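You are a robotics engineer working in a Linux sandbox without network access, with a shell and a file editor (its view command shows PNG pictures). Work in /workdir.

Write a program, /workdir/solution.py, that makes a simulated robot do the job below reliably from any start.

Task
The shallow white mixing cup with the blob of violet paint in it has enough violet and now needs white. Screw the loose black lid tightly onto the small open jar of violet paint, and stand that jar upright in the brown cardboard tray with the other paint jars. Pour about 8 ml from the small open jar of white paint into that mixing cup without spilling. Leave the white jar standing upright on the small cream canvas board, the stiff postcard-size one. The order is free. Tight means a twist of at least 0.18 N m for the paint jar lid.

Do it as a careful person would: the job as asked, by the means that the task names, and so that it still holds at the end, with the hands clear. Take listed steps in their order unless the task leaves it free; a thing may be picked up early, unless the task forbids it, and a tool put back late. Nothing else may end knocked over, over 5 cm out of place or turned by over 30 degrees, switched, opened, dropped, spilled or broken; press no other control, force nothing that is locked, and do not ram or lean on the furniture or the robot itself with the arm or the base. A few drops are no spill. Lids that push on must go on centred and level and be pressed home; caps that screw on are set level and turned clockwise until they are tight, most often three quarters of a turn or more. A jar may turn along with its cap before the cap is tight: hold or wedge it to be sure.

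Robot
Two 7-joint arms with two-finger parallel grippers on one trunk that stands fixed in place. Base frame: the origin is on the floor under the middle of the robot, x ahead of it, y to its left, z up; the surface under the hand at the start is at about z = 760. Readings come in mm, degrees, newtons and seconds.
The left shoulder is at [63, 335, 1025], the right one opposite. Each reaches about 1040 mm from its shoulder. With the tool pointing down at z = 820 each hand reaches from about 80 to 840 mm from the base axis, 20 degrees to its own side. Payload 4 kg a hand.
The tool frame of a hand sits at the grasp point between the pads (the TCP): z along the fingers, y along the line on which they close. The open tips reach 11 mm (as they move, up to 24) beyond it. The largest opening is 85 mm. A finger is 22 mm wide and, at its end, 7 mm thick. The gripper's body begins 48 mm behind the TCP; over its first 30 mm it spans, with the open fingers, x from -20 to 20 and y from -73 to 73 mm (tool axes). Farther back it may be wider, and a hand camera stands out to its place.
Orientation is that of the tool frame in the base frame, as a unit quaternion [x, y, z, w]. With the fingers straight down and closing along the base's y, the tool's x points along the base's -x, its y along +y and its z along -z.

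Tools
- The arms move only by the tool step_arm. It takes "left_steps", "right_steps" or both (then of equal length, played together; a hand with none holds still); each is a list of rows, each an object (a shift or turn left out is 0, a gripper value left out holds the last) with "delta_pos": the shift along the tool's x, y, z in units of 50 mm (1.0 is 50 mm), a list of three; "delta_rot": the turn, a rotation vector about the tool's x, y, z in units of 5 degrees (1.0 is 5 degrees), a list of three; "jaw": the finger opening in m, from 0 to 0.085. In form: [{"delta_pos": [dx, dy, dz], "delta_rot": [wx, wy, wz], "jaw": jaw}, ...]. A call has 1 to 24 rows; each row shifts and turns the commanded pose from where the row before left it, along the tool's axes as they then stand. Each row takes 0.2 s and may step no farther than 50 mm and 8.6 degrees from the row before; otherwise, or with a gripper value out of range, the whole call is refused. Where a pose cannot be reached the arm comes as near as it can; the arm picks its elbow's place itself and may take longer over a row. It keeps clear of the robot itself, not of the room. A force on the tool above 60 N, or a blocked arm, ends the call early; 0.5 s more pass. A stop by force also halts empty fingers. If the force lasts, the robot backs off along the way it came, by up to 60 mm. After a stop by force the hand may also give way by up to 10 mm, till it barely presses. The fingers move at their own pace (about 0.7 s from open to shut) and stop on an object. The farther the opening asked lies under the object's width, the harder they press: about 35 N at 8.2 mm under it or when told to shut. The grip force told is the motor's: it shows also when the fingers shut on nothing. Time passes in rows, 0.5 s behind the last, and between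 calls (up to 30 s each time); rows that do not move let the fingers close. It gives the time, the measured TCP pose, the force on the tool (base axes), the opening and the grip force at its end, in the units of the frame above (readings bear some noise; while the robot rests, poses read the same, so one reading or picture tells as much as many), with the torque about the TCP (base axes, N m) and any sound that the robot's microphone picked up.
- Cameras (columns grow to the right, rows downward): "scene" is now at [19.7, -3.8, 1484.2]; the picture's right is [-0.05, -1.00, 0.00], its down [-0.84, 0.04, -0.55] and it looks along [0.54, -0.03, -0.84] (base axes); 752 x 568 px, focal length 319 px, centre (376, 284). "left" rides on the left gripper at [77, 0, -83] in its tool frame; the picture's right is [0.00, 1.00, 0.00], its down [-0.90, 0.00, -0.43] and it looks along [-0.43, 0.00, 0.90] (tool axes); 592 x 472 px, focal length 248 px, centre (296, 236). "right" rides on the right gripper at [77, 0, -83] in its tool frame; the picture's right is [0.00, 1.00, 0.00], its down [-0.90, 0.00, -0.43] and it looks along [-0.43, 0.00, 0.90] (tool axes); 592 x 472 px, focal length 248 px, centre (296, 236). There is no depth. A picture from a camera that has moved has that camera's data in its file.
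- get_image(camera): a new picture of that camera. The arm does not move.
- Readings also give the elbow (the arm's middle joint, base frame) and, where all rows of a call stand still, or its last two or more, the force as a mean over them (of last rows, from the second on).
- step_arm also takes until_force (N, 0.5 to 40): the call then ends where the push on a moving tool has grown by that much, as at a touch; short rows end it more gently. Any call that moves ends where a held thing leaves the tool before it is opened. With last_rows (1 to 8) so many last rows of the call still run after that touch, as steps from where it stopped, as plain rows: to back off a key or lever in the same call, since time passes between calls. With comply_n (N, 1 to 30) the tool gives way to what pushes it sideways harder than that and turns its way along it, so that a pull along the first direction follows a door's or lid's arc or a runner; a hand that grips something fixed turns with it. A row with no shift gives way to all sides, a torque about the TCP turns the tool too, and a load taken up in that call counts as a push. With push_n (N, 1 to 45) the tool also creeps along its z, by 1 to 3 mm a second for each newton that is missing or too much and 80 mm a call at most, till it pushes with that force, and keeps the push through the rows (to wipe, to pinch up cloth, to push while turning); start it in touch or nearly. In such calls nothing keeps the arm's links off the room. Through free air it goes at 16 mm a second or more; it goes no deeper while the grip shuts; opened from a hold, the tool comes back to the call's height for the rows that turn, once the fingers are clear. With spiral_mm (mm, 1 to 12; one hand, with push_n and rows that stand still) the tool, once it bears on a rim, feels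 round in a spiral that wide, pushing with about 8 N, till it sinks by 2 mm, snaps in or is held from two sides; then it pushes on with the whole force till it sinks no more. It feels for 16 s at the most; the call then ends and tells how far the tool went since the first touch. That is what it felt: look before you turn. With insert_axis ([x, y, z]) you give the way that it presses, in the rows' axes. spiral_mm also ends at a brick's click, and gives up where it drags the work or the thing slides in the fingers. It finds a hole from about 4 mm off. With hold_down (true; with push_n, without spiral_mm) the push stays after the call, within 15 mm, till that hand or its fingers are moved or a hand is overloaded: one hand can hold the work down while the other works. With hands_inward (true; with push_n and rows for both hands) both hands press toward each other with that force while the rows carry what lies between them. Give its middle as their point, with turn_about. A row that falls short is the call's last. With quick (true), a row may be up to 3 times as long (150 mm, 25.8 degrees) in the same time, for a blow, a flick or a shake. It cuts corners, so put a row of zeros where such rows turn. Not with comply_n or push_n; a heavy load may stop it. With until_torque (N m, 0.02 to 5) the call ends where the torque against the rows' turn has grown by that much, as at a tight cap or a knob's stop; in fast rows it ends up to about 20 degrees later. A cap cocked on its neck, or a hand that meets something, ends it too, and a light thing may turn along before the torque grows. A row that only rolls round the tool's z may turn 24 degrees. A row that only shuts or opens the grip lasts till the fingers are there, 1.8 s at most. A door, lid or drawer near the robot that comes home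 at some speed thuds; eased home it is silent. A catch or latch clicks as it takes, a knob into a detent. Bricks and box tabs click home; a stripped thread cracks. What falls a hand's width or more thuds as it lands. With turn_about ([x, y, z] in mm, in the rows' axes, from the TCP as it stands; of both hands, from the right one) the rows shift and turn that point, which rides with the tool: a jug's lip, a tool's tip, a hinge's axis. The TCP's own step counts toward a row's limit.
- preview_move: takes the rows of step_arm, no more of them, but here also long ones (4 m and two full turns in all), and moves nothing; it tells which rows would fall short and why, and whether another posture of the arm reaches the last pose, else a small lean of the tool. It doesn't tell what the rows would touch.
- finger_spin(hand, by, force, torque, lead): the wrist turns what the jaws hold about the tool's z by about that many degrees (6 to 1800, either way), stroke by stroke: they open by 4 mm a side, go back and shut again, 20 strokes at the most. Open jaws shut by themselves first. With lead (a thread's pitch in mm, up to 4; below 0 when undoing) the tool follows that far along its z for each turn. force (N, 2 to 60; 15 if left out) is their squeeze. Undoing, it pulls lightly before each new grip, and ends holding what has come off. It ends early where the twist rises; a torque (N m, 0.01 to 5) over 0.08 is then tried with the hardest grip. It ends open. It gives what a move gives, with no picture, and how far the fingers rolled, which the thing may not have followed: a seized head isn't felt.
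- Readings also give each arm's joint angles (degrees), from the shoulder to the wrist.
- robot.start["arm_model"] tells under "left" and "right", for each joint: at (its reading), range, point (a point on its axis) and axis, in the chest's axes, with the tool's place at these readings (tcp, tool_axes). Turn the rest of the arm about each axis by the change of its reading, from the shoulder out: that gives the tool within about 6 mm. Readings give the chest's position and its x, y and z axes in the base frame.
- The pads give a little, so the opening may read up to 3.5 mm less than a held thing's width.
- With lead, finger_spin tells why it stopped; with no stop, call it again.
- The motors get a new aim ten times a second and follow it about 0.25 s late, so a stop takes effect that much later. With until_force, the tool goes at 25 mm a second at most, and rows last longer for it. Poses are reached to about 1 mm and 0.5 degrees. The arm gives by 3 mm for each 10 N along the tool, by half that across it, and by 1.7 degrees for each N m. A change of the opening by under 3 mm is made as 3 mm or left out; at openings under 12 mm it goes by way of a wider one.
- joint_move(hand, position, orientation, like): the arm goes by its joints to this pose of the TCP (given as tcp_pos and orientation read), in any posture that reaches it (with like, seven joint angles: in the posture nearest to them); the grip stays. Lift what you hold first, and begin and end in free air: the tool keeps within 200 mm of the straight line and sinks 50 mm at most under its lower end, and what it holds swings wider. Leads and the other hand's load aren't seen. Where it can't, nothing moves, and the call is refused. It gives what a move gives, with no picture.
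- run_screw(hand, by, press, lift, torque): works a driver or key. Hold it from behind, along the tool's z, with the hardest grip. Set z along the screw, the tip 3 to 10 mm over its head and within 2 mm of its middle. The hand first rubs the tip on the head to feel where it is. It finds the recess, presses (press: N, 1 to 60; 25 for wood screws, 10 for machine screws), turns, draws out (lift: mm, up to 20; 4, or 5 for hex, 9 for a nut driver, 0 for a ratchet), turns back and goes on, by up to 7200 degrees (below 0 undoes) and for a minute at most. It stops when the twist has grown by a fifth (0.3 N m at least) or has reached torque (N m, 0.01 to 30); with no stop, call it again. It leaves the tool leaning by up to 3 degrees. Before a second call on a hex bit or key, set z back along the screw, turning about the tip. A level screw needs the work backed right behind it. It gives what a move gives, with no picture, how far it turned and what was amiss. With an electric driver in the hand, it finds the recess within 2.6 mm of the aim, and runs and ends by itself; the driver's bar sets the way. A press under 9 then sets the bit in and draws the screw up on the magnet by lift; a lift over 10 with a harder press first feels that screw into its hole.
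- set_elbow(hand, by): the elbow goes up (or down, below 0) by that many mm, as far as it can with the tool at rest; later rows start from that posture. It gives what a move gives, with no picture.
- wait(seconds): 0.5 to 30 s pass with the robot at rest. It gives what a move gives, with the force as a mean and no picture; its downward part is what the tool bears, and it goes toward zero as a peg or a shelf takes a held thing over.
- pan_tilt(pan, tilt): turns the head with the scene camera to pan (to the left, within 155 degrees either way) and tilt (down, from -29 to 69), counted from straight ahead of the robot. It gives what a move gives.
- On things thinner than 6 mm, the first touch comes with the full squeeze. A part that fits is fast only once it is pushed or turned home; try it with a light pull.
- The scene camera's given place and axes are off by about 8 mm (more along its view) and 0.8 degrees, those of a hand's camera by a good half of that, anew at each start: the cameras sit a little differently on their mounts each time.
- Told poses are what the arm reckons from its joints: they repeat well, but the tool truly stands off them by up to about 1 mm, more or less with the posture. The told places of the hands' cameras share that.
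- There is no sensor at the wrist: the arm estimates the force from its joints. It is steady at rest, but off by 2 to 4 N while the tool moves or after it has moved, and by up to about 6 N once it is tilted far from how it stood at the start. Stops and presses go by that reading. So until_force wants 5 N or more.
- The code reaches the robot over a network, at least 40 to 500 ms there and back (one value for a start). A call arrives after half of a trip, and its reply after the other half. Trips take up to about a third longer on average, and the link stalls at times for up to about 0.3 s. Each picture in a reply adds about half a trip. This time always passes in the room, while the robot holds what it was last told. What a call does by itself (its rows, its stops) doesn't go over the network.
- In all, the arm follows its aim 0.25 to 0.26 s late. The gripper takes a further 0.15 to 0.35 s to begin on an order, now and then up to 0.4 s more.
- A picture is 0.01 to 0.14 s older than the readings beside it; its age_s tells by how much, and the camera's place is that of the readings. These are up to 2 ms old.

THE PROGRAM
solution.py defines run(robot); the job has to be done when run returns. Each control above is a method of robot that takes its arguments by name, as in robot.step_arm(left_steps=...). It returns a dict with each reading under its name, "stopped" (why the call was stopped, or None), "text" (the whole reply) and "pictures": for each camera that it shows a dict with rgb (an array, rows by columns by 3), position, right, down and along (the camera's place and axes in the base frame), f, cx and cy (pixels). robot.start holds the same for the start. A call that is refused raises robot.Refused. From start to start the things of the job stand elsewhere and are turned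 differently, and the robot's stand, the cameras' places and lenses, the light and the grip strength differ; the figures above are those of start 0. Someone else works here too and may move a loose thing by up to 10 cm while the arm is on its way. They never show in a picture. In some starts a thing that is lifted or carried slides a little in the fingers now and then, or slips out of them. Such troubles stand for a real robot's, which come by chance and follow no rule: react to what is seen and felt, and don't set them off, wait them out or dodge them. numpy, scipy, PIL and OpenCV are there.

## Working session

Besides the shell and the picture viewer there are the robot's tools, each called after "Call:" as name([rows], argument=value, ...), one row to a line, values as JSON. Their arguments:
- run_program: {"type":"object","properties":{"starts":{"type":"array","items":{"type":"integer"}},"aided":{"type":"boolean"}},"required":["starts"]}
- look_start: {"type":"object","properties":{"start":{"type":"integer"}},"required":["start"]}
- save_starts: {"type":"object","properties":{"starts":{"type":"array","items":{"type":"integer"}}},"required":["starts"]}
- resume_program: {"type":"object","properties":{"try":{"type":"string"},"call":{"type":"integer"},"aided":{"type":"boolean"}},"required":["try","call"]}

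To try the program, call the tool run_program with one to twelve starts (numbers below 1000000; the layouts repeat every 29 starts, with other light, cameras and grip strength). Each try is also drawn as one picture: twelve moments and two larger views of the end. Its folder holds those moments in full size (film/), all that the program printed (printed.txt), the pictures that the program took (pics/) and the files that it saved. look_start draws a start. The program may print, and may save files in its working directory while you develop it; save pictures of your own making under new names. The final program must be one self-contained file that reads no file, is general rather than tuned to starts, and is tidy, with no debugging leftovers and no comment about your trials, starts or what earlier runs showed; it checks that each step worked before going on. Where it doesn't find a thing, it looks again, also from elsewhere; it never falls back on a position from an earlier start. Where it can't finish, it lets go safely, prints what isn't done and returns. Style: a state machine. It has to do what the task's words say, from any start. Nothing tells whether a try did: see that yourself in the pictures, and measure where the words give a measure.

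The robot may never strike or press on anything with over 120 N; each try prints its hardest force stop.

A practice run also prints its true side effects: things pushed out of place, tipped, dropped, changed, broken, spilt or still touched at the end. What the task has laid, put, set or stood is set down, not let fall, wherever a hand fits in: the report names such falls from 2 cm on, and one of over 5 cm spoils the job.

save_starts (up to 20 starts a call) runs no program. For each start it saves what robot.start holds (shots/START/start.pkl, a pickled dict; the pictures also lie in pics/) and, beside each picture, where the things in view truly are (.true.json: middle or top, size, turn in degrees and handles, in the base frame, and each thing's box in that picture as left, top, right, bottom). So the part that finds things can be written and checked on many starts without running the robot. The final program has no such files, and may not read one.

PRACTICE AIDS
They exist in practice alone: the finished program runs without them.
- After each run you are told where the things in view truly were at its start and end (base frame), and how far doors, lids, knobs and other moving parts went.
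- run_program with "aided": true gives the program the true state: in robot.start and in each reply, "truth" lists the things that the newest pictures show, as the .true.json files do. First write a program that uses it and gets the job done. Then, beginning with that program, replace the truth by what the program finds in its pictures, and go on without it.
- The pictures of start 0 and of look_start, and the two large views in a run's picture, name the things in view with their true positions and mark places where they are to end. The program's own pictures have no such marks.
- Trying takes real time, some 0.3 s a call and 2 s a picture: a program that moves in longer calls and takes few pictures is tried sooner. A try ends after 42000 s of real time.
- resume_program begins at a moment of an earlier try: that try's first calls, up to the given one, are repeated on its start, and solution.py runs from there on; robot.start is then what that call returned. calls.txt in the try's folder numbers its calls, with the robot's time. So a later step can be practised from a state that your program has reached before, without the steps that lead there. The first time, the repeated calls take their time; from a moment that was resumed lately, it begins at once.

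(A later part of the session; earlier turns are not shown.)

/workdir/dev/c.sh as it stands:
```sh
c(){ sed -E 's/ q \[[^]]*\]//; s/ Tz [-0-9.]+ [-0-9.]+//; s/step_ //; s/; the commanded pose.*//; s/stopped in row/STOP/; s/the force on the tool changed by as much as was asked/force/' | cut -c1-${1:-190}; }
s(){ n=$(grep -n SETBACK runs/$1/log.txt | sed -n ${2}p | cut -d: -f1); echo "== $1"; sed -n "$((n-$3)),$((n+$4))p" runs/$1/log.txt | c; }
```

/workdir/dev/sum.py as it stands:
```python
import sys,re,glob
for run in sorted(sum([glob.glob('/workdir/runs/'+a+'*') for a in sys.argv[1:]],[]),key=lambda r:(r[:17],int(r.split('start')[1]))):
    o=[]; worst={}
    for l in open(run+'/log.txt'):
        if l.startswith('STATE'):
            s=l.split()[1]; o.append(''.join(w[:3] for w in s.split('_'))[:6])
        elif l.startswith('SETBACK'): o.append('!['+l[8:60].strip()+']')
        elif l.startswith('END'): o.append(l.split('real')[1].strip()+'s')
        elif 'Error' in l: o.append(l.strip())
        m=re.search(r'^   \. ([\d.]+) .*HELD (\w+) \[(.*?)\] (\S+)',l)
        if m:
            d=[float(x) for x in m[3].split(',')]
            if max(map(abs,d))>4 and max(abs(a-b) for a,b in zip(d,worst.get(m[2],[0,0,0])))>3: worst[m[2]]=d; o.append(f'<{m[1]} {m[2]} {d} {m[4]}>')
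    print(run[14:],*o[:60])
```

Call:
resume_program(try="011_start2", call=41, aided=true)

```text
start 2: the program ran to its end; ended at 649 s after 231 calls; force stops 0; side effects: none; picture: runs/017_start2/film.png
truly, at the start (base frame, mm): violet paint jar middle [453.0, 170.0, 779.0], turned 96.0 degrees; paint tray top [847.0, -37.0, 761.0], turned -7.0 degrees; white paint jar middle [222.0, 227.0, 779.0], turned 114.0 degrees; mixing cup middle [351.0, -42.0, 775.0], turned 77.0 degrees; postcard-size canvas board middle [263.0, -174.0, 762.0], turned -18.0 degrees; bottle cap middle [520.0, 200.0, 766.0], turned -90.0 degrees; paint jar lid middle [600.0, 190.0, 765.0], turned -90.0 degrees; blank drawing sheet middle [545.0, 385.0, 760.0], its own corners [[464.0, 484.0, 760.0], [479.0, 275.0, 760.0], [626.0, 285.0, 760.0], [612.0, 495.0, 760.0]], 100% lying open; spare mixing cup middle [560.0, -305.0, 775.0], turned -50.0 degrees; grass painting middle [561.0, -1.0, 760.0], its own corners [[487.0, 103.0, 760.0], [490.0, -108.0, 760.0], [638.0, -105.0, 760.0], [637.0, 105.0, 760.0]], 100% lying open; water jar middle [720.0, -255.0, 804.0], turned -90.0 degrees; round paintbrush middle [572.0, -400.0, 771.0], turned 0.0 degrees
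truly, at the end (base frame, mm): violet paint jar middle [917.0, -25.0, 781.0], turned 141.0 degrees; paint tray top [847.0, -37.0, 761.0], turned -7.0 degrees; white paint jar middle [222.0, 227.0, 779.0], turned 114.0 degrees; mixing cup middle [351.0, -42.0, 775.0], turned 77.0 degrees; postcard-size canvas board middle [263.0, -174.0, 762.0], turned -18.0 degrees; paint jar lid middle [917.0, -25.0, 796.0], turned -137.0 degrees; paint jar lid middle [826.0, -8.0, 796.0], turned -29.0 degrees; paint jar lid middle [869.0, -67.0, 796.0], turned 13.0 degrees; paint jar lid middle [919.0, -73.0, 796.0], turned -12.0 degrees; paint jar lid middle [819.0, -61.0, 796.0], turned -21.0 degrees; pink paint jar middle [826.0, -8.0, 781.0], turned -29.0 degrees; paint jar lid middle [776.0, -2.0, 796.0], turned 5.0 degrees; yellow paint jar middle [869.0, -67.0, 781.0], turned 13.0 degrees; paint tray middle [847.0, -37.0, 769.0], turned -7.0 degrees; blue paint jar middle [919.0, -73.0, 781.0], turned -12.0 degrees; red paint jar middle [819.0, -61.0, 781.0], turned -21.0 degrees
truly, parts that move: desk fan vanes turns from 0 (shut) to 180 (open) degrees: 0 at the start, 0 to 0 on the way, 0 at the end
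Setback: the upturned lid slipped out of the left hand.
Not done: pouring 8 ml of white paint, standing the white jar on the board.
```

```bash
cd /workdir; python3 dev/sum.py 017; . dev/c.sh; head -1 runs/017_start2/log.txt | cut -c1-700; sed -n '/STATE turn_lid_over/,/STATE recover/p' runs/017_start2/log.txt | c 170 | head -60; grep -n "find \(lid\|upt\|capped\|violet\)" runs/017_start2/log.txt | cut -c1-100
```

```text
017_start2 sur turlid <241.1 upturned [-0.2, -0.1, 12.2] 90> <242.2 upturned [1.7, 1.4, -15.4] 180> ![the upturned lid slipped out of the left hand] rec sur turlid <358.6 upturned [0.7, 0.2, 11.8] 90> <373.2 lid [1.0, 0.5, 9.4] 90> brilid holjar taklid sealid scrlid takcap stocap 725s
resumed; keys ['stopped', 'text', 'time', 'left_tcp_pos', 'left_orientation', 'left_ft_force', 'left_mean force', 'left_ft_torque', 'left_gripper_width', 'left_gripper_force', 'left_joint angles', 'left_elbow', 'right_tcp_pos', 'right_orientation', 'right_ft_force', 'right_mean force', 'right_ft_torque', 'right_gripper_width', 'right_gripper_force', 'right_joint angles', 'right_elbow', "left joints allow a turn about the tool's z of", 'chest position', 'chest axes', 'head pan, tilt', 'truth', 'pictures', 'arm_model'] []
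STATE turn_lid_over 197.6 real 159
  plan 0.0 None cost 1.76 [380.0, -500.0, 270.0, 90.1, 0.0] [270.0] [-82.0, 24.0, -75.0, 98.0, 24.0, 76.0, 92.0] 0.1s
   . 217.3 joint r 0  [379.4, -500.1, 269.9, 90.0, 0.0] w 85.2 0.0 F [0.4, 0.2, -0.3]
  plan 55.0 upturned cost 1.22 [615.7, 143.3, 0.0, 60.0, 55.0] [600.0, 180.0, 0.0, 90.0, 55.0] [165.9, 15.0] [71.0, 60.0, 50.0, 68.0, 14.0, 74.0, -102.0] 1.0s
  plan 55.0 upturned cost 1.97 [615.7, 143.3, 0.0, 80.0, 55.0] [460.0, 0.0, 0.0, 120.0, 55.0] [165.9, 15.0] [-9.0, 54.0, -50.0, 87.0, -24.0, 25.0, 84.0] 1.3s
   . 223.5 joint l 0  [588.3, 95.6, 165.8, 59.9, 55.2] w 85.2 0.0 F [0.1, -1.4, 0.1]
   . 225.2 l 2  [588.5, 96.2, 165.8, 59.9, 55.1] w 45.1 0.1 F [-0.1, -1.4, -0.1]
  pic 7 left
  find upturned 135.0 [616.9, 144.1] ERR [-0.1, 1.1] 0.0s
   . 228.0 l 9  [616.5, 144.2, 17.8, 60.0, 54.7] w 45.1 0.1 F [-0.5, 1.2, 1.0]
  pic 8 left
  find upturned 135.0 [616.9, 144.7] ERR [-0.1, 1.7] 0.0s
   . 229.3 l 2  [617.4, 144.0, 17.9, 60.0, 55.2] w 45.1 0.0 F [-0.1, 0.6, 0.3]
   . 230.8 l 4 {'until_force': 7.0} [616.5, 144.6, -0.3, 60.0, 55.2] w 45.1 0.1 F [-0.5, -0.5, 0.8]
   . 231.9 l 2  [616.9, 145.2, 0.1, 60.0, 54.7] w 45.1 0.0 F [-1.1, -0.9, 0.6]
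   . 233.6 l 2  [616.8, 145.5, 0.8, 60.0, 54.7] w 28.8 36.3 F [-1.3, -0.7, 0.2]
  pic 9 left ('paint ', [616.0, 144.0, 766.0], 99.0, 180)
   . 234.9 l 2  [616.7, 145.3, 15.2, 60.0, 54.7] w 28.8 36.9 F [-1.8, 0.8, 1.2] HELD upturned [-1.5, -0.1, -0.2] 180
   . 236.9 l 6  [599.4, 180.2, 14.7, 90.1, 55.3] w 28.8 36.6 F [1.9, 1.7, -0.1] HELD upturned [-2.2, 0.5, 0.3] 179
   . 237.8 l 1  [600.9, 180.1, 20.0, 90.1, 55.1] w 28.8 36.6 F [1.5, 0.0, -1.0] HELD upturned [-2.1, -0.1, 0.0] 180
   . 241.1 l 13  [598.9, 179.1, 15.8, 90.0, -35.2] w 28.8 36.8 F [0.7, -1.0, -0.3] HELD upturned [-0.2, -0.1, 12.2] 90
   . 242.2 l 2  [600.4, 180.0, 15.5, 90.0, -38.8] w 0.0 29.7 F [1.7, 0.5, 0.3] HELD upturned [1.7, 1.4, -15.4] 180 STOP 2 (left hand): the held thing left the tool
SETBACK the upturned lid slipped out of the left hand
STATE recover 242.2 real 198
STATE turn_lid_over 311.4 real 262
  plan 0.0 None cost 4.65 [380.0, -500.0, 270.0, 5.2, 0.0] [270.0] [13.0, 11.0, 50.0, 101.0, -9.0, 72.0, 44.0] 0.1s
   . 326.5 joint r 0  [380.2, -500.1, 269.9, 5.3, -0.1] w 85.2 0.1 F [2.6, 1.9, -1.7]
  plan 55.0 upturned cost 1.32 [598.7, 179.6, 0.0, 70.0, 55.0] [600.0, 180.0, 0.0, 90.0, 55.0] [165.9, 15.0] [67.0, 61.0, 50.0, 64.0, 11.0, 81.0, -105.0] 1.1s
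  plan 55.0 upturned cost 2.07 [598.7, 179.6, 0.0, 110.0, 55.0] [460.0, 20.0, 0.0, 120.0, 55.0] [165.9, 15.0] [5.0, 71.0, -50.0, 40.0, -9.0, 73.0, 88.0] 1.4s
   . 337.4 joint l 0  [580.3, 128.4, 165.7, 69.9, 55.0] w 84.8 0.0 F [1.3, -1.7, 1.1]
   . 338.9 l 2  [580.5, 128.4, 165.4, 70.0, 54.9] w 44.9 0.0 F [1.6, -1.5, 1.0]
  pic 16 left
  find upturned 135.0 [599.6, 182.2] ERR [0.6, 1.2] 0.0s
   . 341.7 l 9  [598.6, 183.0, 18.5, 70.0, 55.0] w 44.9 0.0 F [-1.5, 0.0, -0.7]
   . 342.8 l 2  [599.6, 181.4, 17.7, 69.9, 54.9] w 44.9 0.0 F [-1.7, -0.1, -0.9]
  pic 17 left
  find upturned 135.0 [599.1, 183.1] ERR [0.1, 2.1] 0.0s
   . 344.1 l 2  [598.5, 183.4, 18.6, 70.1, 55.0] w 44.9 0.0 F [-1.0, -0.2, -0.8]
   . 345.6 l 4 {'until_force': 7.0} [599.6, 183.7, -0.4, 70.0, 55.1] w 44.9 0.0 F [1.8, 1.9, 0.0]
   . 346.7 l 2  [599.1, 182.3, -0.2, 70.1, 55.0] w 44.9 0.1 F [1.0, 2.0, 0.3]
   . 347.7 l 2  [599.5, 183.3, 0.7, 70.1, 55.0] w 44.9 0.0 F [1.3, 1.6, -0.2]
   . 348.8 l 2  [599.0, 183.9, -0.3, 69.8, 55.0] w 44.9 0.1 F [1.4, 1.3, -0.2]
   . 349.9 l 2  [598.5, 182.8, -0.7, 69.6, 55.0] w 44.9 0.1 F [1.0, 1.1, -0.9]
   . 351.5 l 2  [598.5, 182.9, -0.5, 69.7, 55.2] w 28.8 36.8 F [1.3, 1.1, -0.8]
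  pic 18 left ('paint ', [598.0, 182.0, 765.0], 137.0, 180)
   . 352.9 l 2  [598.7, 182.4, 15.8, 69.7, 55.1] w 28.8 36.6 F [0.8, 1.8, -1.5] HELD upturned [-1.6, 0.2, 1.2] 180
   . 354.3 l 4  [599.9, 180.6, 14.4, 90.5, 55.2] w 28.8 37.1 F [0.5, 0.9, 0.8] HELD upturned [-1.5, -0.1, 0.6] 180
   . 355.2 l 1  [599.9, 179.5, 20.2, 89.8, 55.1] w 28.8 36.9 F [1.3, 1.8, 0.3] HELD upturned [-1.5, -0.2, 0.8] 180
   . 358.6 l 13  [600.1, 180.2, 15.2, 89.9, -35.3] w 28.8 36.7 F [2.3, 0.9, 1.4] HELD upturned [0.7, 0.2, 11.8] 90
   . 359.7 l 2  [600.0, 180.4, 15.0, 89.8, -38.8] w 28.8 36.8 F [1.8, 0.9, 0.2] HELD upturned [0.5, 1.0, 11.0] 86
   . 363.4 l 19 {'until_force': 7.0} [599.9, 180.4, -0.0, 89.8, -38.7] w 28.8 37.1 F [0.9, 1.9, 0.0] HELD upturned [0.6, 0.9, 11.1] 86 STOP 15 (left hand): force
   . 364.9 l 2  [599.8, 180.1, 0.1, 89.8, -39.2] w 38.4 0.1 F [1.4, 1.4, -0.5]
   . 365.9 l 2  [600.6, 180.3, 12.4, 90.5, -34.8] w 38.9 0.1 F [0.6, 0.3, -2.7]
   . 369.3 l 13  [598.7, 180.0, 11.5, 89.9, 55.1] w 38.4 0.1 F [0.3, 0.8, -1.1]
   . 370.4 l 2  [600.1, 180.7, -0.3, 89.9, 54.9] w 38.4 0.0 F [-1.4, 1.2, -0.9]
   . 371.9 l 2  [600.2, 180.6, -0.1, 89.9, 54.9] w 29.5 36.4 F [-1.4, 1.1, -0.6]
  pic 19 left
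   . 373.2 l 2  [599.5, 179.9, 15.6, 90.0, 54.8] w 29.5 36.7 F [-1.7, 0.2, -1.4] HELD lid [1.0, 0.5, 9.4] 90
   . 376.6 l 13  [599.8, 181.2, 20.0, 90.0, -34.6] w 29.2 36.9 F [0.0, 0.6, -1.4] HELD lid [-0.1, 0.8, -0.0] 1
   . 377.7 l 2  [599.3, 180.0, 18.7, 89.9, -35.2] w 29.2 36.7 F [0.4, 1.0, -1.7] HELD lid [0.0, 0.3, -0.7] 1
30:  find violet 0.0 [453.0, 170.0] ERR [1.0, -0.0] 0.2s
32:  find lid 0.0 None ERR [617.0, 143.0, 765.0] 0.4s
33:  find upturned 0.0 [615.7, 143.3] ERR [-1.3, 0.3] 0.1s
42:  find upturned 135.0 [616.9, 144.1] ERR [-0.1, 1.1] 0.0s
45:  find upturned 135.0 [616.9, 144.7] ERR [-0.1, 1.7] 0.0s
88:  find violet 0.0 [452.5, 169.4] ERR [0.5, -0.6] 0.1s
90:  find lid 0.0 None ERR [599.0, 181.0, 765.0] 0.3s
91:  find upturned 0.0 [598.7, 179.6] ERR [-0.3, -1.4] 0.1s
100:  find upturned 135.0 [599.6, 182.2] ERR [0.6, 1.2] 0.0s
104:  find upturned 135.0 [599.1, 183.1] ERR [0.1, 2.1] 0.0s
134:  find lid 135.0 [599.7, 179.0] ERR [-0.3, -1.0] 0.0s
144:  find lid 135.0 [599.6, 180.1] ERR [-0.4, 0.1] 0.0s
147:  find lid 135.0 [599.8, 179.6] ERR [-0.2, -0.4] 0.0s
165:  find violet 135.0 [452.8, 167.9] ERR [0.8, -2.1] 0.0s
169:  find violet 135.0 [452.7, 168.7] ERR [0.7, -1.3] 0.0s
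181:  find lid 135.0 [599.6, 178.9] ERR [-0.4, -1.1] 0.0s
184:  find lid 135.0 [599.4, 179.7] ERR [-0.6, -0.3] 0.0s
277:  find capped 135.0 [454.2, 171.5] ERR [1.2, 0.5] 0.0s
280:  find capped 135.0 [454.2, 171.8] ERR [1.2, 0.8] 0.0s
```

```bash
cd /workdir && ls && wc -l src/*.py && cat dev/build.sh && cat dev/force.txt && cat dev/harness.py
```

```text
__pycache__
dev
pics
runs
shots
solution.py
src
start0
  107 src/a_head.py
  426 src/b_vision.py
   78 src/c_arm.py
  282 src/d_plan.py
  181 src/e_body.py
  656 src/f_job.py
 1730 total
#!/bin/bash
# build.sh [python lines for the harness] ; build.sh final
cd /workdir
cat src/[a-z]_*.py > dev/prog.py
if [ "$1" = final ]; then cp dev/prog.py solution.py; else (cat dev/prog.py; echo; echo "$1"; cat dev/harness.py) > solution.py; fi
python3 -m py_compile solution.py && wc -l dev/prog.py
LEAST_TURN=1000
_tl=Job.recover
def _rc(self):
    global LEAST_TURN
    LEAST_TURN=180
    return _tl(self)
Job.recover=_rc
_STOP_AFTER=('stow_capped',)


# ======================= development harness (not part of the final program)
import pickle as _pk, time as _time, traceback as _tb, sys as _sys
_LOG = open('log.txt', 'w')
_N = dict(upturned='paint jar lid', tray='paint tray', cup='mixing cup', board='postcard-size canvas board', violet='violet paint jar', capped='violet paint jar', lid='paint jar lid', white='white paint jar')
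class _D: n = 0; truth = []; state = ''; job = None; t0 = _time.time(); all = {}
def _log(*a):
    print(*[np.round(x, 1).tolist() if isinstance(x, np.ndarray) else round(float(x), 2) if isinstance(x, (float, np.floating)) else x for x in a], file=_LOG, flush=True)
def _true(kind, near=None):
    c = [np.array(t.get('centre', t.get('top'))) for t in _D.all.values() if t['name'] == _N[kind]]
    if kind in ('lid', 'upturned'): c = [x for x in c if x[2] < 790] or c
    if not c: return None
    return min(c, key=lambda x: length(x[:2] - near[:2])) if near is not None else c[0]
def _held(body, h, tr):
    kind = body.holds[h]
    if not kind or not tr: return []
    g = body.grip[h]; P, R = body.pose(h); mid = P + R @ (g.foot + (5 if kind in ('lid', 'upturned') else 19) * UP @ tool_axes(0.0, g.lean))
    c = [t for t in tr if t['name'] == _N[kind] and 'centre' in t]
    if not c: return []
    t = min(c, key=lambda t: length(np.array(t['centre']) - mid))
    return ['HELD', kind, (np.array(t['centre']) - mid) @ R @ tool_axes(0.0, g.lean).T, t.get('tilt')]
_print = print; _seen = Counter()
def print(*a, **k):
    if 'file' not in k:
        _seen[str(a)] += 1
        if _seen[str(a)] > 2: return
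    _print(*a, **k)
_call = Body.call
def _wcall(self, control, **k):
    r = _call(self, control, **k)
    tr = r.get('truth')
    if control == 'get_image' and tr:
        _D.truth = tr
        for t in tr:
            if t['name'] != 'paint jar lid' or t['centre'][0] < 690 or t['centre'][2] < 785: _D.all[t['name']] = t
    if control != 'get_image':
        h = k.get('hand') or ('right' if 'right_steps' in k else 'left')
        ex = [l[:150] for l in r['text'].split('\n') if not l.startswith(('left_', 'right_', 'left j', 'right j', 'chest', 'head', 'time'))]
        o = {a: b for a, b in k.items() if a not in ('hand', 'left_steps', 'right_steps', 'position', 'orientation', 'like')}
        _log('   .', r['time'], control[:5], h[0], len(k.get(h + '_steps', [])), o or '', self.stance(h), 'w', self.width(h), r[h + '_gripper_force'], 'F', r[h + '_ft_force'], 'Tz', r['left_ft_torque'][2], r['right_ft_torque'][2], 'q', np.round(r[h + '_joint angles']).astype(int).tolist(), *_held(self, h, tr), *ex)
    return r
Body.call = _wcall
_photo = Body.photograph
def _wphoto(self, hand):
    p = _photo(self, hand); _D.n += 1
    pic = dict(p[0]); pic['png'] = cv2.imencode('.png', np.ascontiguousarray(pic.pop('rgb')))[1]
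    _pk.dump(dict(pic=pic, pose=p[1], hidden=p[2], hand=hand, mount=self.mount[hand], told=self.told_mount[hand], truth=_D.truth, all=dict(_D.all), known=dict(_D.job.known), stance=self.stance(hand), grip=tuple(self.grip[hand]), holds=dict(self.holds), state=_D.state, time=self.state['time']), open(f'v{_D.n:03d}_{_D.state}.pkl', 'wb'))
    _log('  pic', _D.n, hand, *[(t['name'][:6], t['centre'], t['yaw'], t['tilt']) for t in _D.truth if t['name'] == _N.get(self.holds[hand])][:0 if self.holds[hand] == 'lid' else 1])
    return p
Body.photograph = _wphoto
_find = find
def find(views, kind, known, near=None, within=0.0):
    t = _time.time(); f = _find(views, kind, known, near, within); T = _true(kind, f)
    _log('  find', kind, within, f, 'ERR' if T is not None else '', (f[:2] - T[:2] if f is not None else T) if T is not None else '', f'{_time.time() - t:.1f}s')
    return f
_plan = Planner.plan
def _wplan(self, stops, grip, load=None, start=None):
    t = _time.time(); p = _plan(self, stops, grip, load, start)
    _log('  plan', grip.lean, load, *(['NONE'] if p is None else ['cost', p.cost, *[w[0] for w in p.ways], np.array(p.heights), '' if p.posture is None else np.degrees(p.posture).round()]), f'{_time.time() - t:.1f}s')
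    return p
Planner.plan = _wplan
def _wrapfn(name):
    f = globals()[name]
    def w(*a, **k):
        r = f(*a, **k); _log('  ' + name, *(r if isinstance(r, tuple) else [r])); return r
    globals()[name] = w
for _n in ('lid_in_hand', 'mouth_of_jar') + tuple(globals().get('_EXTRA', ())): _wrapfn(_n)
def _wrapstate(name):
    f = getattr(Job, name)
    def w(self):
        _D.state = name; _log('STATE', name, self.body.state['time'], f'real {_time.time() - _D.t0:.0f}')
        try: r = f(self)
        except Setback as e: _log('SETBACK', e); raise
        if name == 'survey': _pk.dump(dict(mount=self.body.mount, known=self.known, clutter=self.clutter, paper=self.paper, lids=self.tray_jars, start={k: v for k, v in self.body.robot.start.items() if k != 'pictures'}), open(f'survey{self.surveys}.pkl', 'wb'))
        if name in globals().get('_STOP_AFTER', ()): return None
        return r
    setattr(Job, name, w)
for _n in ('survey', 'recover', 'finish', 'hold_jar', 'shift_jar', 'take_lid', 'seat_lid', 'reach_for_lid', 'screw_lid', 'take_capped', 'stow_capped', 'take_white', 'pour', 'place_white', 'turn_lid_over', 'bring_lid_near', 'loosen_lid', 'inspect'):
    if hasattr(Job, _n): _wrapstate(_n)
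def run(robot):
    if robot.start['time'] > 1:
        real = robot; st = dict(robot.start); _log('resumed; keys', list(st), list(st.get('pictures', ())))
        st.update(robot.step_arm(left_steps=[{'jaw': .085}, {}], right_steps=[{'jaw': .085}, {}]))
        st['pictures'] = {h: robot.get_image(camera=h)['pictures'][h] for h in HANDS}
        class P:
            start = st
            def __getattr__(self, k): return getattr(real, k)
        robot = P()
    _D.job = Job(robot)
    _D.job.done |= set(globals().get('_DONE', ()))
    try: _D.job.run()
    except Exception: _log(_tb.format_exc()); print(_tb.format_exc()[-600:])
    _log('END', _D.job.done, dict(_D.job.setbacks), f'real {_time.time() - _D.t0:.0f}')
```

```bash
cd /workdir && cat src/a_head.py src/b_vision.py
```

```text
"""Cap the violet paint jar and put it in the tray; pour white paint into the mixing cup.

The right hand holds the violet jar on the table while the left hand screws the lid on.
Whichever hand has the clearer way then stands that jar in the tray. Likewise one hand pours
from the white jar, dip by dip, while its camera measures the pool in the cup, and leaves the
jar on the canvas board. After any setback the table is surveyed afresh.

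Lengths are in mm and angles in degrees, but for postures (joint angles, in radians). A pose
is a pair (position, rotation matrix) in the base frame. A stance is (x, y, height over the
table, azimuth, lean): where the foot of the thing in hand is, and how the fingers point.
Most geometry takes whole arrays of these.
"""
from collections import Counter, namedtuple

import cv2
import numpy as np
from scipy import ndimage
from scipy.optimize import least_squares
from scipy.spatial.transform import Rotation

TABLE = 760.0
UP = np.array([0.0, 0.0, 1.0])
HANDS = ("left", "right")
OTHER = {"left": "right", "right": "left"}
WRIST = 309.5  # from the TCP back to the middle of the wrist
LIMB = 50.0  # radius of the arm

# Round things as stacks of circles (radius, height), boxes as (length, width, height).
JAR = np.array([(15.7, 0), (15.7, 4), (15.7, 9), (15.5, 14), (15.2, 19), (14.5, 24),
                (12.0, 29), (11.5, 34), (11.0, 38)])
LID = np.array([(14.5, 0), (14.3, 5), (13.8, 10)])
CAPPED = np.vstack([JAR[:6], LID + (0, 29.5)])
CUP = np.array([(29.0, 0), (32.0, 10), (36.0, 20), (42.5, 28), (42.5, 30)])
ROUND = {"violet": JAR, "white": JAR, "capped": CAPPED, "lid": LID, "upturned": LID, "cup": CUP}
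BOXES = {"tray": (215.0, 110.0, 18.0), "board": (150.0, 100.0, 4.0)}
NAMES = {"violet": "violet jar", "white": "white jar", "capped": "capped violet jar", "lid": "lid",
         "upturned": "upturned lid", "cup": "mixing cup", "tray": "tray", "board": "canvas board"}


class Setback(Exception):
    """A step did not work; the job looks at the table afresh and goes on from there."""


# ------------------------------------------------------------------------------ geometry

def heading(azimuth):
    """Level unit vectors at these azimuths."""
    a = np.radians(azimuth)
    return np.stack([np.cos(a), np.sin(a), np.zeros_like(a)], -1)


def azimuth_of(vector):
    return np.degrees(np.arctan2(vector[..., 1], vector[..., 0]))


def tool_axes(azimuth, lean):
    """Fingers leaning from straight down toward the azimuth, with the camera on that side."""
    ahead = heading(azimuth)
    lean = np.radians(np.asarray(lean, float))[..., None]
    z = np.sin(lean) * ahead - np.cos(lean) * UP
    x = np.cos(lean) * ahead + np.sin(lean) * UP
    return np.stack([x, np.cross(z, x), z], -1)


def turned(rotvec):
    return Rotation.from_rotvec(rotvec).as_matrix()


def turn_between(first, second):
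    """Rotation vector (radians, base axes) that takes one orientation to another."""
    return Rotation.from_matrix(second @ np.swapaxes(first, -1, -2)).as_rotvec()


def at_height(xy, height):
    """Points that lie so high over the table."""
    xy = np.asarray(xy, float)[..., :2]
    return np.concatenate([xy, np.zeros_like(xy[..., :1]) + TABLE + height], -1)


def length(vector):
    return np.linalg.norm(vector, axis=-1)


def tip_depth(opening):
    """How far the fingertips reach beyond the TCP at this opening."""
    return 24.0 - 57.0 + np.sqrt(57.0 ** 2 - (opening / 2 - 6.0) ** 2)


def disc(diameter):
    size = int(diameter) | 1
    return cv2.getStructuringElement(cv2.MORPH_ELLIPSE, (size, size))


def opened(mask, diameter):
    return cv2.morphologyEx(mask.astype(np.uint8), cv2.MORPH_OPEN, disc(diameter)) > 0


def grown(mask, diameter):
    return cv2.dilate(mask.astype(np.uint8), disc(diameter)) > 0


def grid(low, high, step):
    """Array [i, j] of the points (x_i, y_j) between two corners."""
    axes = [np.arange(a, b + step / 2, step) for a, b in zip(low, high)]
    return np.stack(np.meshgrid(*axes, indexing="ij"), -1)


# -------------------------------------------------------------------------------- vision

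# Straight outline edges of the open gripper's one half, in the tool frame.
GRIPPER_EDGES = np.array([
    [(12.2, -71.8, -53.1), (11.7, -73.9, -41.3)], [(7.2, -64.3, -32.9), (7.6, -59.1, -31.3)],
    [(6.8, -55.9, -24.3), (6.9, -55.6, -6.7)], [(10.7, -46.6, 7.3), (10.3, -42.7, 7.7)],
    [(4.6, -42.5, 10.5), (-6.5, -42.5, 10.5)], [(-10.9, -42.5, 2.9), (-10.9, -42.5, -25.2)],
    [(10.6, -15.4, -48.9), (10.6, -9.2, -48.9)], [(10.5, -8.7, -48.7), (10.6, -3.7, -49.9)]])
TABLE_AREA = ((150.0, -440.0), (1070.0, 480.0))
POOL_DEPTH = 3.5  # height of the widest part of a pool of this thick paint
POOL_ML = 0.0186  # its volume over its squared radius


def pixels(image, uv):
    """Bilinear samples of an image at the points uv; zero outside it."""
    flat = np.clip(np.nan_to_num(uv.reshape(-1, 2), nan=-9), -9, 9999).astype(np.float32)
    count = len(flat)
    sheet = np.resize(flat, (count // 1024 + 1, 1024, 2))
    values = cv2.remap(image, sheet, None, cv2.INTER_LINEAR)
    return values.reshape(-1, *image.shape[2:])[:count].reshape(uv.shape[:-1] + image.shape[2:])


def peaks(strength, offsets):
    """Offset and height of each row's highest peak; the height is 0 if it lies at an end."""
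    rows = np.arange(len(strength))
    best = strength.argmax(1)
    k = np.clip(best, 1, len(offsets) - 2)
    before, top, after = strength[rows, k - 1], strength[rows, k], strength[rows, k + 1]
    shift = np.clip(0.5 * (before - after) / np.minimum(before - 2 * top + after, -1e-6), -1, 1)
    return offsets[k] + shift * (offsets[1] - offsets[0]), top * (best == k)


def told_camera(picture):
    """The camera's pose as the robot tells it; the axes are right, down and along."""
    axes = np.column_stack([picture["right"], picture["down"], picture["along"]])
    return np.array(picture["position"], float), Rotation.from_matrix(axes).as_matrix()


def calibrate_mount(pictures, mount):
    """A hand camera's true pose in the tool frame, from where the open gripper shows."""
    edges = np.concatenate([GRIPPER_EDGES, (GRIPPER_EDGES * (1, -1, 1))[:, ::-1]])
    share = np.linspace(0.08, 0.92, 6)[:, None]
    points = (edges[:, None, 0] * (1 - share) + edges[:, None, 1] * share).reshape(-1, 3)
    greys = [cv2.GaussianBlur(p["rgb"].max(2).astype(np.float32), (0, 0), 0.8) for p in pictures]
    focal, centre = pictures[0]["f"], np.array([pictures[0]["cx"], pictures[0]["cy"]]) - 0.5
    last = np.array(greys[0].shape[::-1]) - 1

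    def pose(error):
        return mount[0] + error[:3], turned(np.radians(error[3:])) @ mount[1]

    def project(where, error):
        place, axes = pose(error)
        local = (where - place) @ axes
        return centre + focal * local[..., :2] / local[..., 2:]

    def pictured(uv, margin):
        return np.all((uv > margin) & (uv < last - margin), -1)

    error = np.zeros(6)
    along = project(edges[:, 1], error) - project(edges[:, 0], error)
    outward = np.repeat(along[:, ::-1] * (1, -1) / length(along)[:, None], len(share), 0)
    shifts = np.mgrid[-12:13, -12:13, -14:15:2].reshape(3, -1).T
    uv = project(points - shifts[:, None], error)
    contrast = 0
    for grey in greys:
        inner, outer = pixels(grey, uv - 2 * outward), pixels(grey, uv + 2 * outward)
        contrast += np.clip((outer - inner) / (outer + inner + 20), -0.1, 0.35)
    error[:3] = shifts[np.where(pictured(uv, 2), contrast, 0.15 * len(greys)).sum(1).argmax()]
    for reach in (4, 3, 2):
        start = project(points, error)
        offsets = np.arange(-reach, reach + 0.1, 0.5)
        line = start[:, None] + outward[:, None] * offsets[:, None]
        step = 0.5 * outward[:, None]
        found = [peaks(pixels(g, line + step) - pixels(g, line - step), offsets) for g in greys]

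        def misfit(e):
            moved = ((project(points, e) - start) * outward).sum(1)
            each = [(offset - moved) * (height > 10) * pictured(start, reach + 1)
                    for offset, height in found]
            return np.concatenate(each + [e[3:] * np.sqrt(len(greys))])

        error = least_squares(misfit, error, loss="cauchy", f_scale=0.4).x
    return pose(error)


class View:
    """A picture with its camera's pose, its colour classes, and the robot masked out."""

    def __init__(self, picture, camera, hidden=()):
        self.place, self.axes = camera
        self.focal = picture["f"]
        self.centre = np.array([picture["cx"], picture["cy"]]) - 0.5
        self.rgb = cv2.GaussianBlur(picture["rgb"].astype(np.float32) / 255, (0, 0), 0.6)
        seen = np.ones(self.rgb.shape[:2], np.uint8)
        for solid in hidden:
            ahead = solid[(solid - self.place) @ self.axes[:, 2] > 5]
            if len(ahead) > 2:
                hull = cv2.convexHull(self.project(ahead).round().astype(np.int32))
                cv2.fillConvexPoly(seen, hull, 0)
        seen = seen > 0
        hue, saturation, value = cv2.split(cv2.cvtColor(self.rgb, cv2.COLOR_RGB2HSV))
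        table = (abs(hue - 197) < 16) & (saturation > 0.62) & (value > 0.1)
        self.level = np.median(value[table & seen]) if (table & seen).sum() > 500 else 0.65
        value = value / self.level
        brown = (abs(hue - 40) < 20) & (saturation > 0.27) & (value > 0.12)
        dark = (saturation < 0.42) & (value < 0.52) & ~brown
        classes = {
            "seen": seen,
            "table": table,
            "bare": table & (saturation > 0.8),
            "pale": (saturation < 0.3) & (value > 0.56),
            "violet": (abs(hue - 258) < 27) & (saturation > 0.35),
            "brown": brown,
            "dark": dark,
            "grey": dark | (saturation < 0.25) & (value < 0.8),
        }
        self.mask = {name: (mask & seen).astype(np.float32) for name, mask in classes.items()}
        # Tint, which a shadow leaves as it is, and a little brightness.
        total = self.rgb.sum(2, keepdims=True) + 0.1 * self.level
        self.tone = np.dstack([self.rgb / total, 0.16 * np.log(total)])

    def project(self, points):
        local = (points - self.place) @ self.axes
        return self.centre + self.focal * local[..., :2] / np.maximum(local[..., 2:], 1e-3)

    def sample(self, image, xy, height=0.0):
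        """What an image of this view shows at points so high over the table."""
        return pixels(image, self.project(at_height(xy, height)))

    def share(self, colour, xy, height=0.0):
        return self.sample(self.mask[colour], xy, height)

    def spread(self, height):
        """By how much a level shape at this height looks larger on the table behind it."""
        above = self.place[2] - TABLE
        return above / np.maximum(above - height, 1.0)

    def behind(self, xy, height):
        """The point of the table that a raised point hides."""
        return self.place[:2] + (xy - self.place[:2]) * np.asarray(self.spread(height))[..., None]

    def grain(self, xy):
        """About how many mm of the table a pixel covers there."""
        ray = at_height(xy, 0) - self.place
        return length(ray) / self.focal * np.sqrt(length(ray) / abs(ray[..., 2]))


def round_outline(view, xy, circles, count=36):
    """Outline of an upright round thing as thrown on the table: points and outward normals."""
    centres = view.behind(np.asarray(xy)[..., None, :], circles[:, 1])
    radii = circles[:, 0] * view.spread(circles[:, 1])
    middle = (centres[..., :1, :] + centres[..., -1:, :]) / 2
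    rays = heading(np.arange(count) * 360 / count)[:, :2]
    along = np.einsum("...ci,ri->...rc", centres - middle, rays)
    half_chord = (radii ** 2 - ((centres - middle) ** 2).sum(-1))[..., None, :] + along ** 2
    reach = np.where(half_chord > 0, along + np.sqrt(np.maximum(half_chord, 0)), 0)
    points = middle + reach.max(-1)[..., None] * rays
    normals = points - np.take_along_axis(centres, reach.argmax(-1)[..., None], -2)
    return points, normals / length(normals)[..., None]


def box_outline(view, place, size, count=14):
    """The same for a box at place = (x, y, yaw)."""
    points, normals = [], []
    for side in range(4):
        normal, along = heading(place[2] + 90.0 * np.array([side, side + 1]))[:, :2]
        middle = place[:2] + normal * size[side % 2] / 2
        line = middle + np.outer(np.linspace(-0.44, 0.44, count) * size[1 - side % 2], along)
        faces_camera = (view.place[:2] - middle) @ normal > 0
        points.append(view.behind(line, 0.0 if faces_camera else size[2]))
        normals.append(np.tile(normal, (count, 1)))
    return np.concatenate(points), np.concatenate(normals)


def outline(view, kind, place):
    if kind in BOXES:
        return box_outline(view, place, BOXES[kind])
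    return round_outline(view, place, ROUND[kind])


def fit_outline(view, shape, guess, reaches=(7.0, 3.5, 2.0), image=None, least=0.05):
    """Move the outline shape(parameters) onto the picture's edges.

    Gives the parameters, the share of the visible outline that lies on an edge, and the
    share of the outline that is visible.
    """
    image = view.tone if image is None else image
    best = np.array(guess, float)
    for reach in reaches:
        start, normals = shape(best)
        grain = view.grain(start.mean(0))
        offsets = np.linspace(-1, 1, 21) * (reach + grain)
        line = start[:, None] + normals[:, None] * offsets[:, None]
        step = 1.2 * grain * normals[:, None]
        change = length(view.sample(image, line + step) - view.sample(image, line - step))
        offset, height = peaks(change * (1 - 0.4 * np.linspace(-1, 1, 21) ** 2), offsets)
        visible = np.minimum(view.share("seen", line + step), view.share("seen", line - step))
        visible = visible.min(1) > 0.99
        weight = visible * (height > least) * np.minimum(height / (3 * least), 1)
        before = best

        def misfit(p):
            moved = ((shape(p)[0] - start) * normals).sum(1)
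            return np.r_[(offset - moved) * weight, 0.05 * (p - before)]

        fit = least_squares(misfit, best, loss="soft_l1", f_scale=0.5 * grain, diff_step=1e-5)
        best = fit.x
    close = abs(fit.fun[:len(weight)]) < (1.0 + grain) * weight
    return best, close.sum() / max(visible.sum(), 1), visible.mean()


def round_likeness(view, kind, xy):
    """How much this view shows that round thing at the points xy (0 to 1), and its weight."""
    circles = ROUND[kind]
    top = circles[-1, 1]
    points, normals = round_outline(view, xy, circles, 24)
    gap = 2.0 + 1.2 * view.grain(xy)[:, None, None]
    inner, outer = points - gap * normals, points + gap * normals
    visible = view.share("seen", inner) * view.share("seen", outer) > 0.99

    def around(values):
        return (values * visible).sum(1) / np.maximum(visible.sum(1), 1)

    def patch(colour, radius, height):
        spots = np.concatenate([heading(np.arange(0, 360, 45) + 22 * k)[:, :2] * radius * k / 2
                                for k in (1, 2)])
        where = xy[:, None] + spots
        return (view.share(colour, where, height).sum(1)
                / np.maximum(view.share("seen", where, height).sum(1), 4))

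    contrast = length(view.sample(view.tone, inner) - view.sample(view.tone, outer))
    edge = around(np.clip(contrast / 0.12, 0, 1))
    if kind == "cup":
        rim = around(view.share("pale", inner) * (1 - view.share("pale", outer)))
        score = (rim + edge) / 2 * np.minimum(patch("violet", 20, 2) / 0.12, 1)
    elif kind == "violet":
        score = patch("violet", 9, top) * (1 - around(view.share("violet", outer))) * (1 + edge) / 2
    elif kind == "white":
        # On a pale ground, the glass shows only as a grey ring.
        light, pale = view.tone[..., 3], view.share("pale", outer)
        ring = np.minimum(view.sample(light, points), view.sample(light, (points + inner) / 2))
        greyer = (view.sample(light, outer + gap * normals) - ring) * pale
        faint = around(np.clip(np.maximum(contrast / 0.12, greyer / 0.03), 0, 1))
        plain = around(np.maximum(view.share("table", outer), pale))
        body = patch("pale", 8, top / 2) ** 0.5 * (1 - around(view.share("table", inner)))
        rim = np.maximum(edge ** 3, 0.9 * faint ** 3 * around(pale))
        score = patch("pale", 9, top) * body * rim * plain ** 0.5
    elif kind == "upturned":
        inside, outside = (around(np.maximum(view.share("dark", ring), view.share("violet", ring)))
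                           for ring in (inner, outer))
        score = patch("violet", 6, 3) * inside * (1 - outside) * edge
    else:
        # Seen from straight above, a black lid has a sheen all over but for its edge.
        rim = view.share("dark", xy[:, None] + 12 * heading(np.arange(0, 360, 30))[:, :2], top - 1)
        black = patch("grey", 9, top) * np.minimum(rim.mean(1) / 0.8, 1)
        score = black * (1 - around(view.share("dark", outer))) * edge
        if kind == "lid":
            score = score * around(view.share("dark", inner)) ** 0.5
    weight = np.clip(visible.mean(1) * 2.5 - 1, 0, 1) * view.share("seen", xy, top)
    return score, weight / view.grain(xy)


def round_candidates(views, kind, cells):
    """Those of the cells where a round thing may stand, and its likeness there."""
    colour = {"white": "pale", "cup": "pale", "lid": "grey", "capped": "grey"}.get(kind, "violet")
    radius, top = ROUND[kind][-1]
    probes = heading(np.arange(0, 360, 60))[:, :2] * (radius - 6)
    promising = np.zeros(len(cells), bool)
    for view in views:
        promising |= view.share(colour, cells[:, None] + probes, top).sum(1) > 3.5
    cells = cells[promising]
    if not len(cells):
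        return cells, np.zeros(0)
    scores, weights = np.stack([round_likeness(view, kind, cells) for view in views], 1)
    return cells, (scores * weights).sum(0) / (weights.sum(0) + 0.03)


def find_round(views, kind, area, step, allowed):
    """The likeliest place of a round thing in the area, and its likeness."""
    cells = grid(*area, step).reshape(-1, 2)
    cells, likeness = round_candidates(views, kind, cells[allowed(cells)])
    return (cells[likeness.argmax()], likeness.max()) if len(cells) else (None, 0.0)


def find_box(views, kind, area, step, allowed):
    """The likeliest (x, y, yaw) of the tray or the board in the area, and its likeness."""
    long, wide, high = BOXES[kind]
    reach = step * np.ceil((np.hypot(long, wide) / 2 + 15) / step)
    cells = grid(np.subtract(area[0], reach), np.add(area[1], reach), step)
    layers = 0
    for view in views:
        if kind == "tray":
            own, fill = view.mask["brown"], view.mask["seen"] - view.mask["table"]
        else:
            rough = cv2.morphologyEx(view.rgb.min(2), cv2.MORPH_GRADIENT, disc(3)) / view.level
            own, fill = view.mask["pale"], view.mask["pale"] * (rough < 0.14)
        image = np.dstack([own, fill, view.mask["table"], view.mask["seen"]])
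        layers = layers + view.sample(image, cells, high / 2) / view.grain(cells)[..., None] ** 3
    layers = (layers / (layers[..., 3:] + 1e-3)).astype(np.float32)
    wanted = allowed(cells) & np.all((cells >= area[0]) & (cells <= area[1]), -1)
    offsets = grid((-reach, -reach), (reach, reach), step)

    def means(region):
        """Shares of its own colour, of its filling and of table in that region round each cell."""
        sums = cv2.filter2D(layers, -1, (region / region.sum()).astype(np.float32))
        return np.moveaxis(sums[..., :3] / np.maximum(sums[..., 3:], 0.3), -1, 0)

    best = (None, 0.0)
    for yaw in np.arange(0.0, 180.0, 6.0):
        u, v = np.moveaxis(offsets @ heading([yaw, yaw + 90])[:, :2].T, -1, 0)
        beyond = np.maximum(abs(u) - long / 2, abs(v) - wide / 2)
        inner, outer = abs(beyond + 9) < 6, abs(beyond - 8) < 5
        rim, about, fill = means(inner), means(outer), means(beyond < -12)[1]
        if kind == "tray":
            score = (rim[0] - about[0]) * fill
        else:
            # A sheet of paper fits three of the board's sides, but never both long ones.
            ends = [means(outer & (sign * v > wide / 2))[0] for sign in (1, -1)]
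            score = (rim[0] - about[0]) * (1 - np.maximum(*ends) ** 3) * fill ** 3
        score = score * np.minimum(about[2] / 0.4, 1) * wanted
        if score.max() > best[1]:
            best = (np.r_[cells.reshape(-1, 2)[score.argmax()], yaw], score.max())
    return best


def box_axes(place):
    """Rows along the length and the width of a box at place = (x, y, yaw)."""
    return heading([place[2], place[2] + 90])[:, :2]


def beyond_edge(kind, place, xy):
    """How far points lie outside a thing's footprint (below zero: inside)."""
    offset = xy[..., :2] - place[:2]
    if kind in ROUND:
        return length(offset) - ROUND[kind][:, 0].max()
    local = abs(offset @ box_axes(place).T)
    local = local - np.array(BOXES[kind][:2]) / 2
    return length(np.maximum(local, 0)) + np.minimum(local.max(-1), 0)


def find(views, kind, known, near=None, within=0.0):
    """Where a thing is, on the whole table or near a point; None if the views don't show it."""
    area = TABLE_AREA if near is None else (near[:2] - within, near[:2] + within)

    def allowed(cells):
        free = np.ones(cells.shape[:-1], bool)
        for other, place in known.items():
            if other not in (kind, "board"):
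                free &= beyond_edge(other, place, cells) > 8
        return free

    search = find_box if kind in BOXES else find_round
    place, likeness = search(views, kind, area, 4.0 if near is None else 3.0, allowed)
    if likeness < (0.4 if kind in BOXES else 0.46):
        return None
    view = max(views, key=lambda v: v.share("seen", outline(v, kind, place)[0]).mean() ** 3
               / v.grain(place[:2]))
    return fit_outline(view, lambda p: outline(view, kind, p), place)[0]


def jars_in_tray(views, tray):
    """Where capped jars stand in the tray, in its own axes."""
    local = grid((-94, -42), (94, 42), 2.0).reshape(-1, 2)
    spots, likeness = round_candidates(views, "capped", tray[:2] + local @ box_axes(tray))
    jars = []
    while likeness.max(initial=0) > 0.25:
        apart = length(spots - spots[likeness.argmax()])
        near = (apart < 8) & (likeness > 0.8 * likeness.max())
        jars.append(np.average(spots[near], 0, likeness[near]))
        likeness = likeness * (apart > 28)
    return (np.reshape(jars, (-1, 2)) - tray[:2]) @ box_axes(tray).T


def arc(view, xy, radius, height, azimuths):
    """Part of a level circle as thrown on the table: points and outward normals."""
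    normals = heading(azimuths)[:, :2]
    return view.behind(xy + radius * normals, height), normals


def lid_in_hand(view, foot, axes):
    """Where the held lid's middle is, from the arc of its lower edge that faces the camera."""
    azimuths = azimuth_of(axes[:, 0]) + np.linspace(-62, 62, 25)
    return fit_outline(view, lambda p: arc(view, p, LID[0, 0], foot[2] - TABLE, azimuths),
                       foot[:2], (6.0, 2.0, 1.0))[0]


def mouth_of_jar(view, guess):
    """Where the middle of the violet jar's mouth is, from the paint inside its rim."""
    green_lack = (view.rgb[..., 2] - view.rgb[..., 1]) / (view.rgb[..., 2] + 0.05 * view.level)
    return fit_outline(view, lambda p: arc(view, p, 10.5, JAR[-1, 1], np.arange(0.0, 360.0, 10.0)),
                       guess, (2.5, 1.0), green_lack[..., None] * (1, 0, 0.0))[0]


def sinking(before, after, kind, grip):
    """How far the held jar has sunk in the fingers between two pairs of view and tool pose."""
    radius, top = ROUND[kind][-1]
    spots = grid((-16, -16, top), (16, 16, top), 1.0).reshape(-1, 3)
    spots = spots[length(spots[:, :2]) < radius + 2]
    shifts = grid((-8, 0, -33), (8, 0, 0), 1.0).reshape(-1, 1, 3)

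    def pattern(view, pose, points):
        points = pose[0] + (grip.foot + points @ tool_axes(0.0, grip.lean)) @ pose[1].T
        light = pixels(np.log(view.rgb.sum(2) + 0.1), view.project(points))
        light = light - light.mean(-1, keepdims=True)
        return light / (length(light)[..., None] + 1e-6)

    match = pattern(*after, spots + shifts) @ pattern(*before, spots)
    return -shifts[match.argmax(), 0, 2] if match.max() > 0.62 else 0.0


def pool_volume(view, cup):
    """How many ml the round pool of white paint on the cup's floor holds."""
    light = np.log(view.rgb[..., 1] + 0.02)
    rays = heading(np.arange(0.0, 360.0, 7.5))[:, :2]
    best = np.r_[cup, 16.0]
    for reach, step in (((20, 20, 9), 1.0), ((1, 1, 1), 0.2)):
        circles = grid(best - reach, best + reach, step).reshape(-1, 1, 3)
        within, inner, outer = (circles[..., :2] + (circles[..., 2:] + beyond) * rays
                                for beyond in (-3.0, -0.8, 0.8))
        drop = view.sample(light, inner, POOL_DEPTH) - view.sample(light, outer, POOL_DEPTH)
        edge = (np.tanh(drop / 0.05) + 0.3 * np.tanh(drop / 0.8)) * (length(outer - cup) < 27)
        score = (edge - 3 * view.share("violet", within, POOL_DEPTH)).mean(1)
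        best = circles[(score * circles[:, 0, 2] ** 0.2).argmax(), 0]
    return POOL_ML * best[2] ** 2
```

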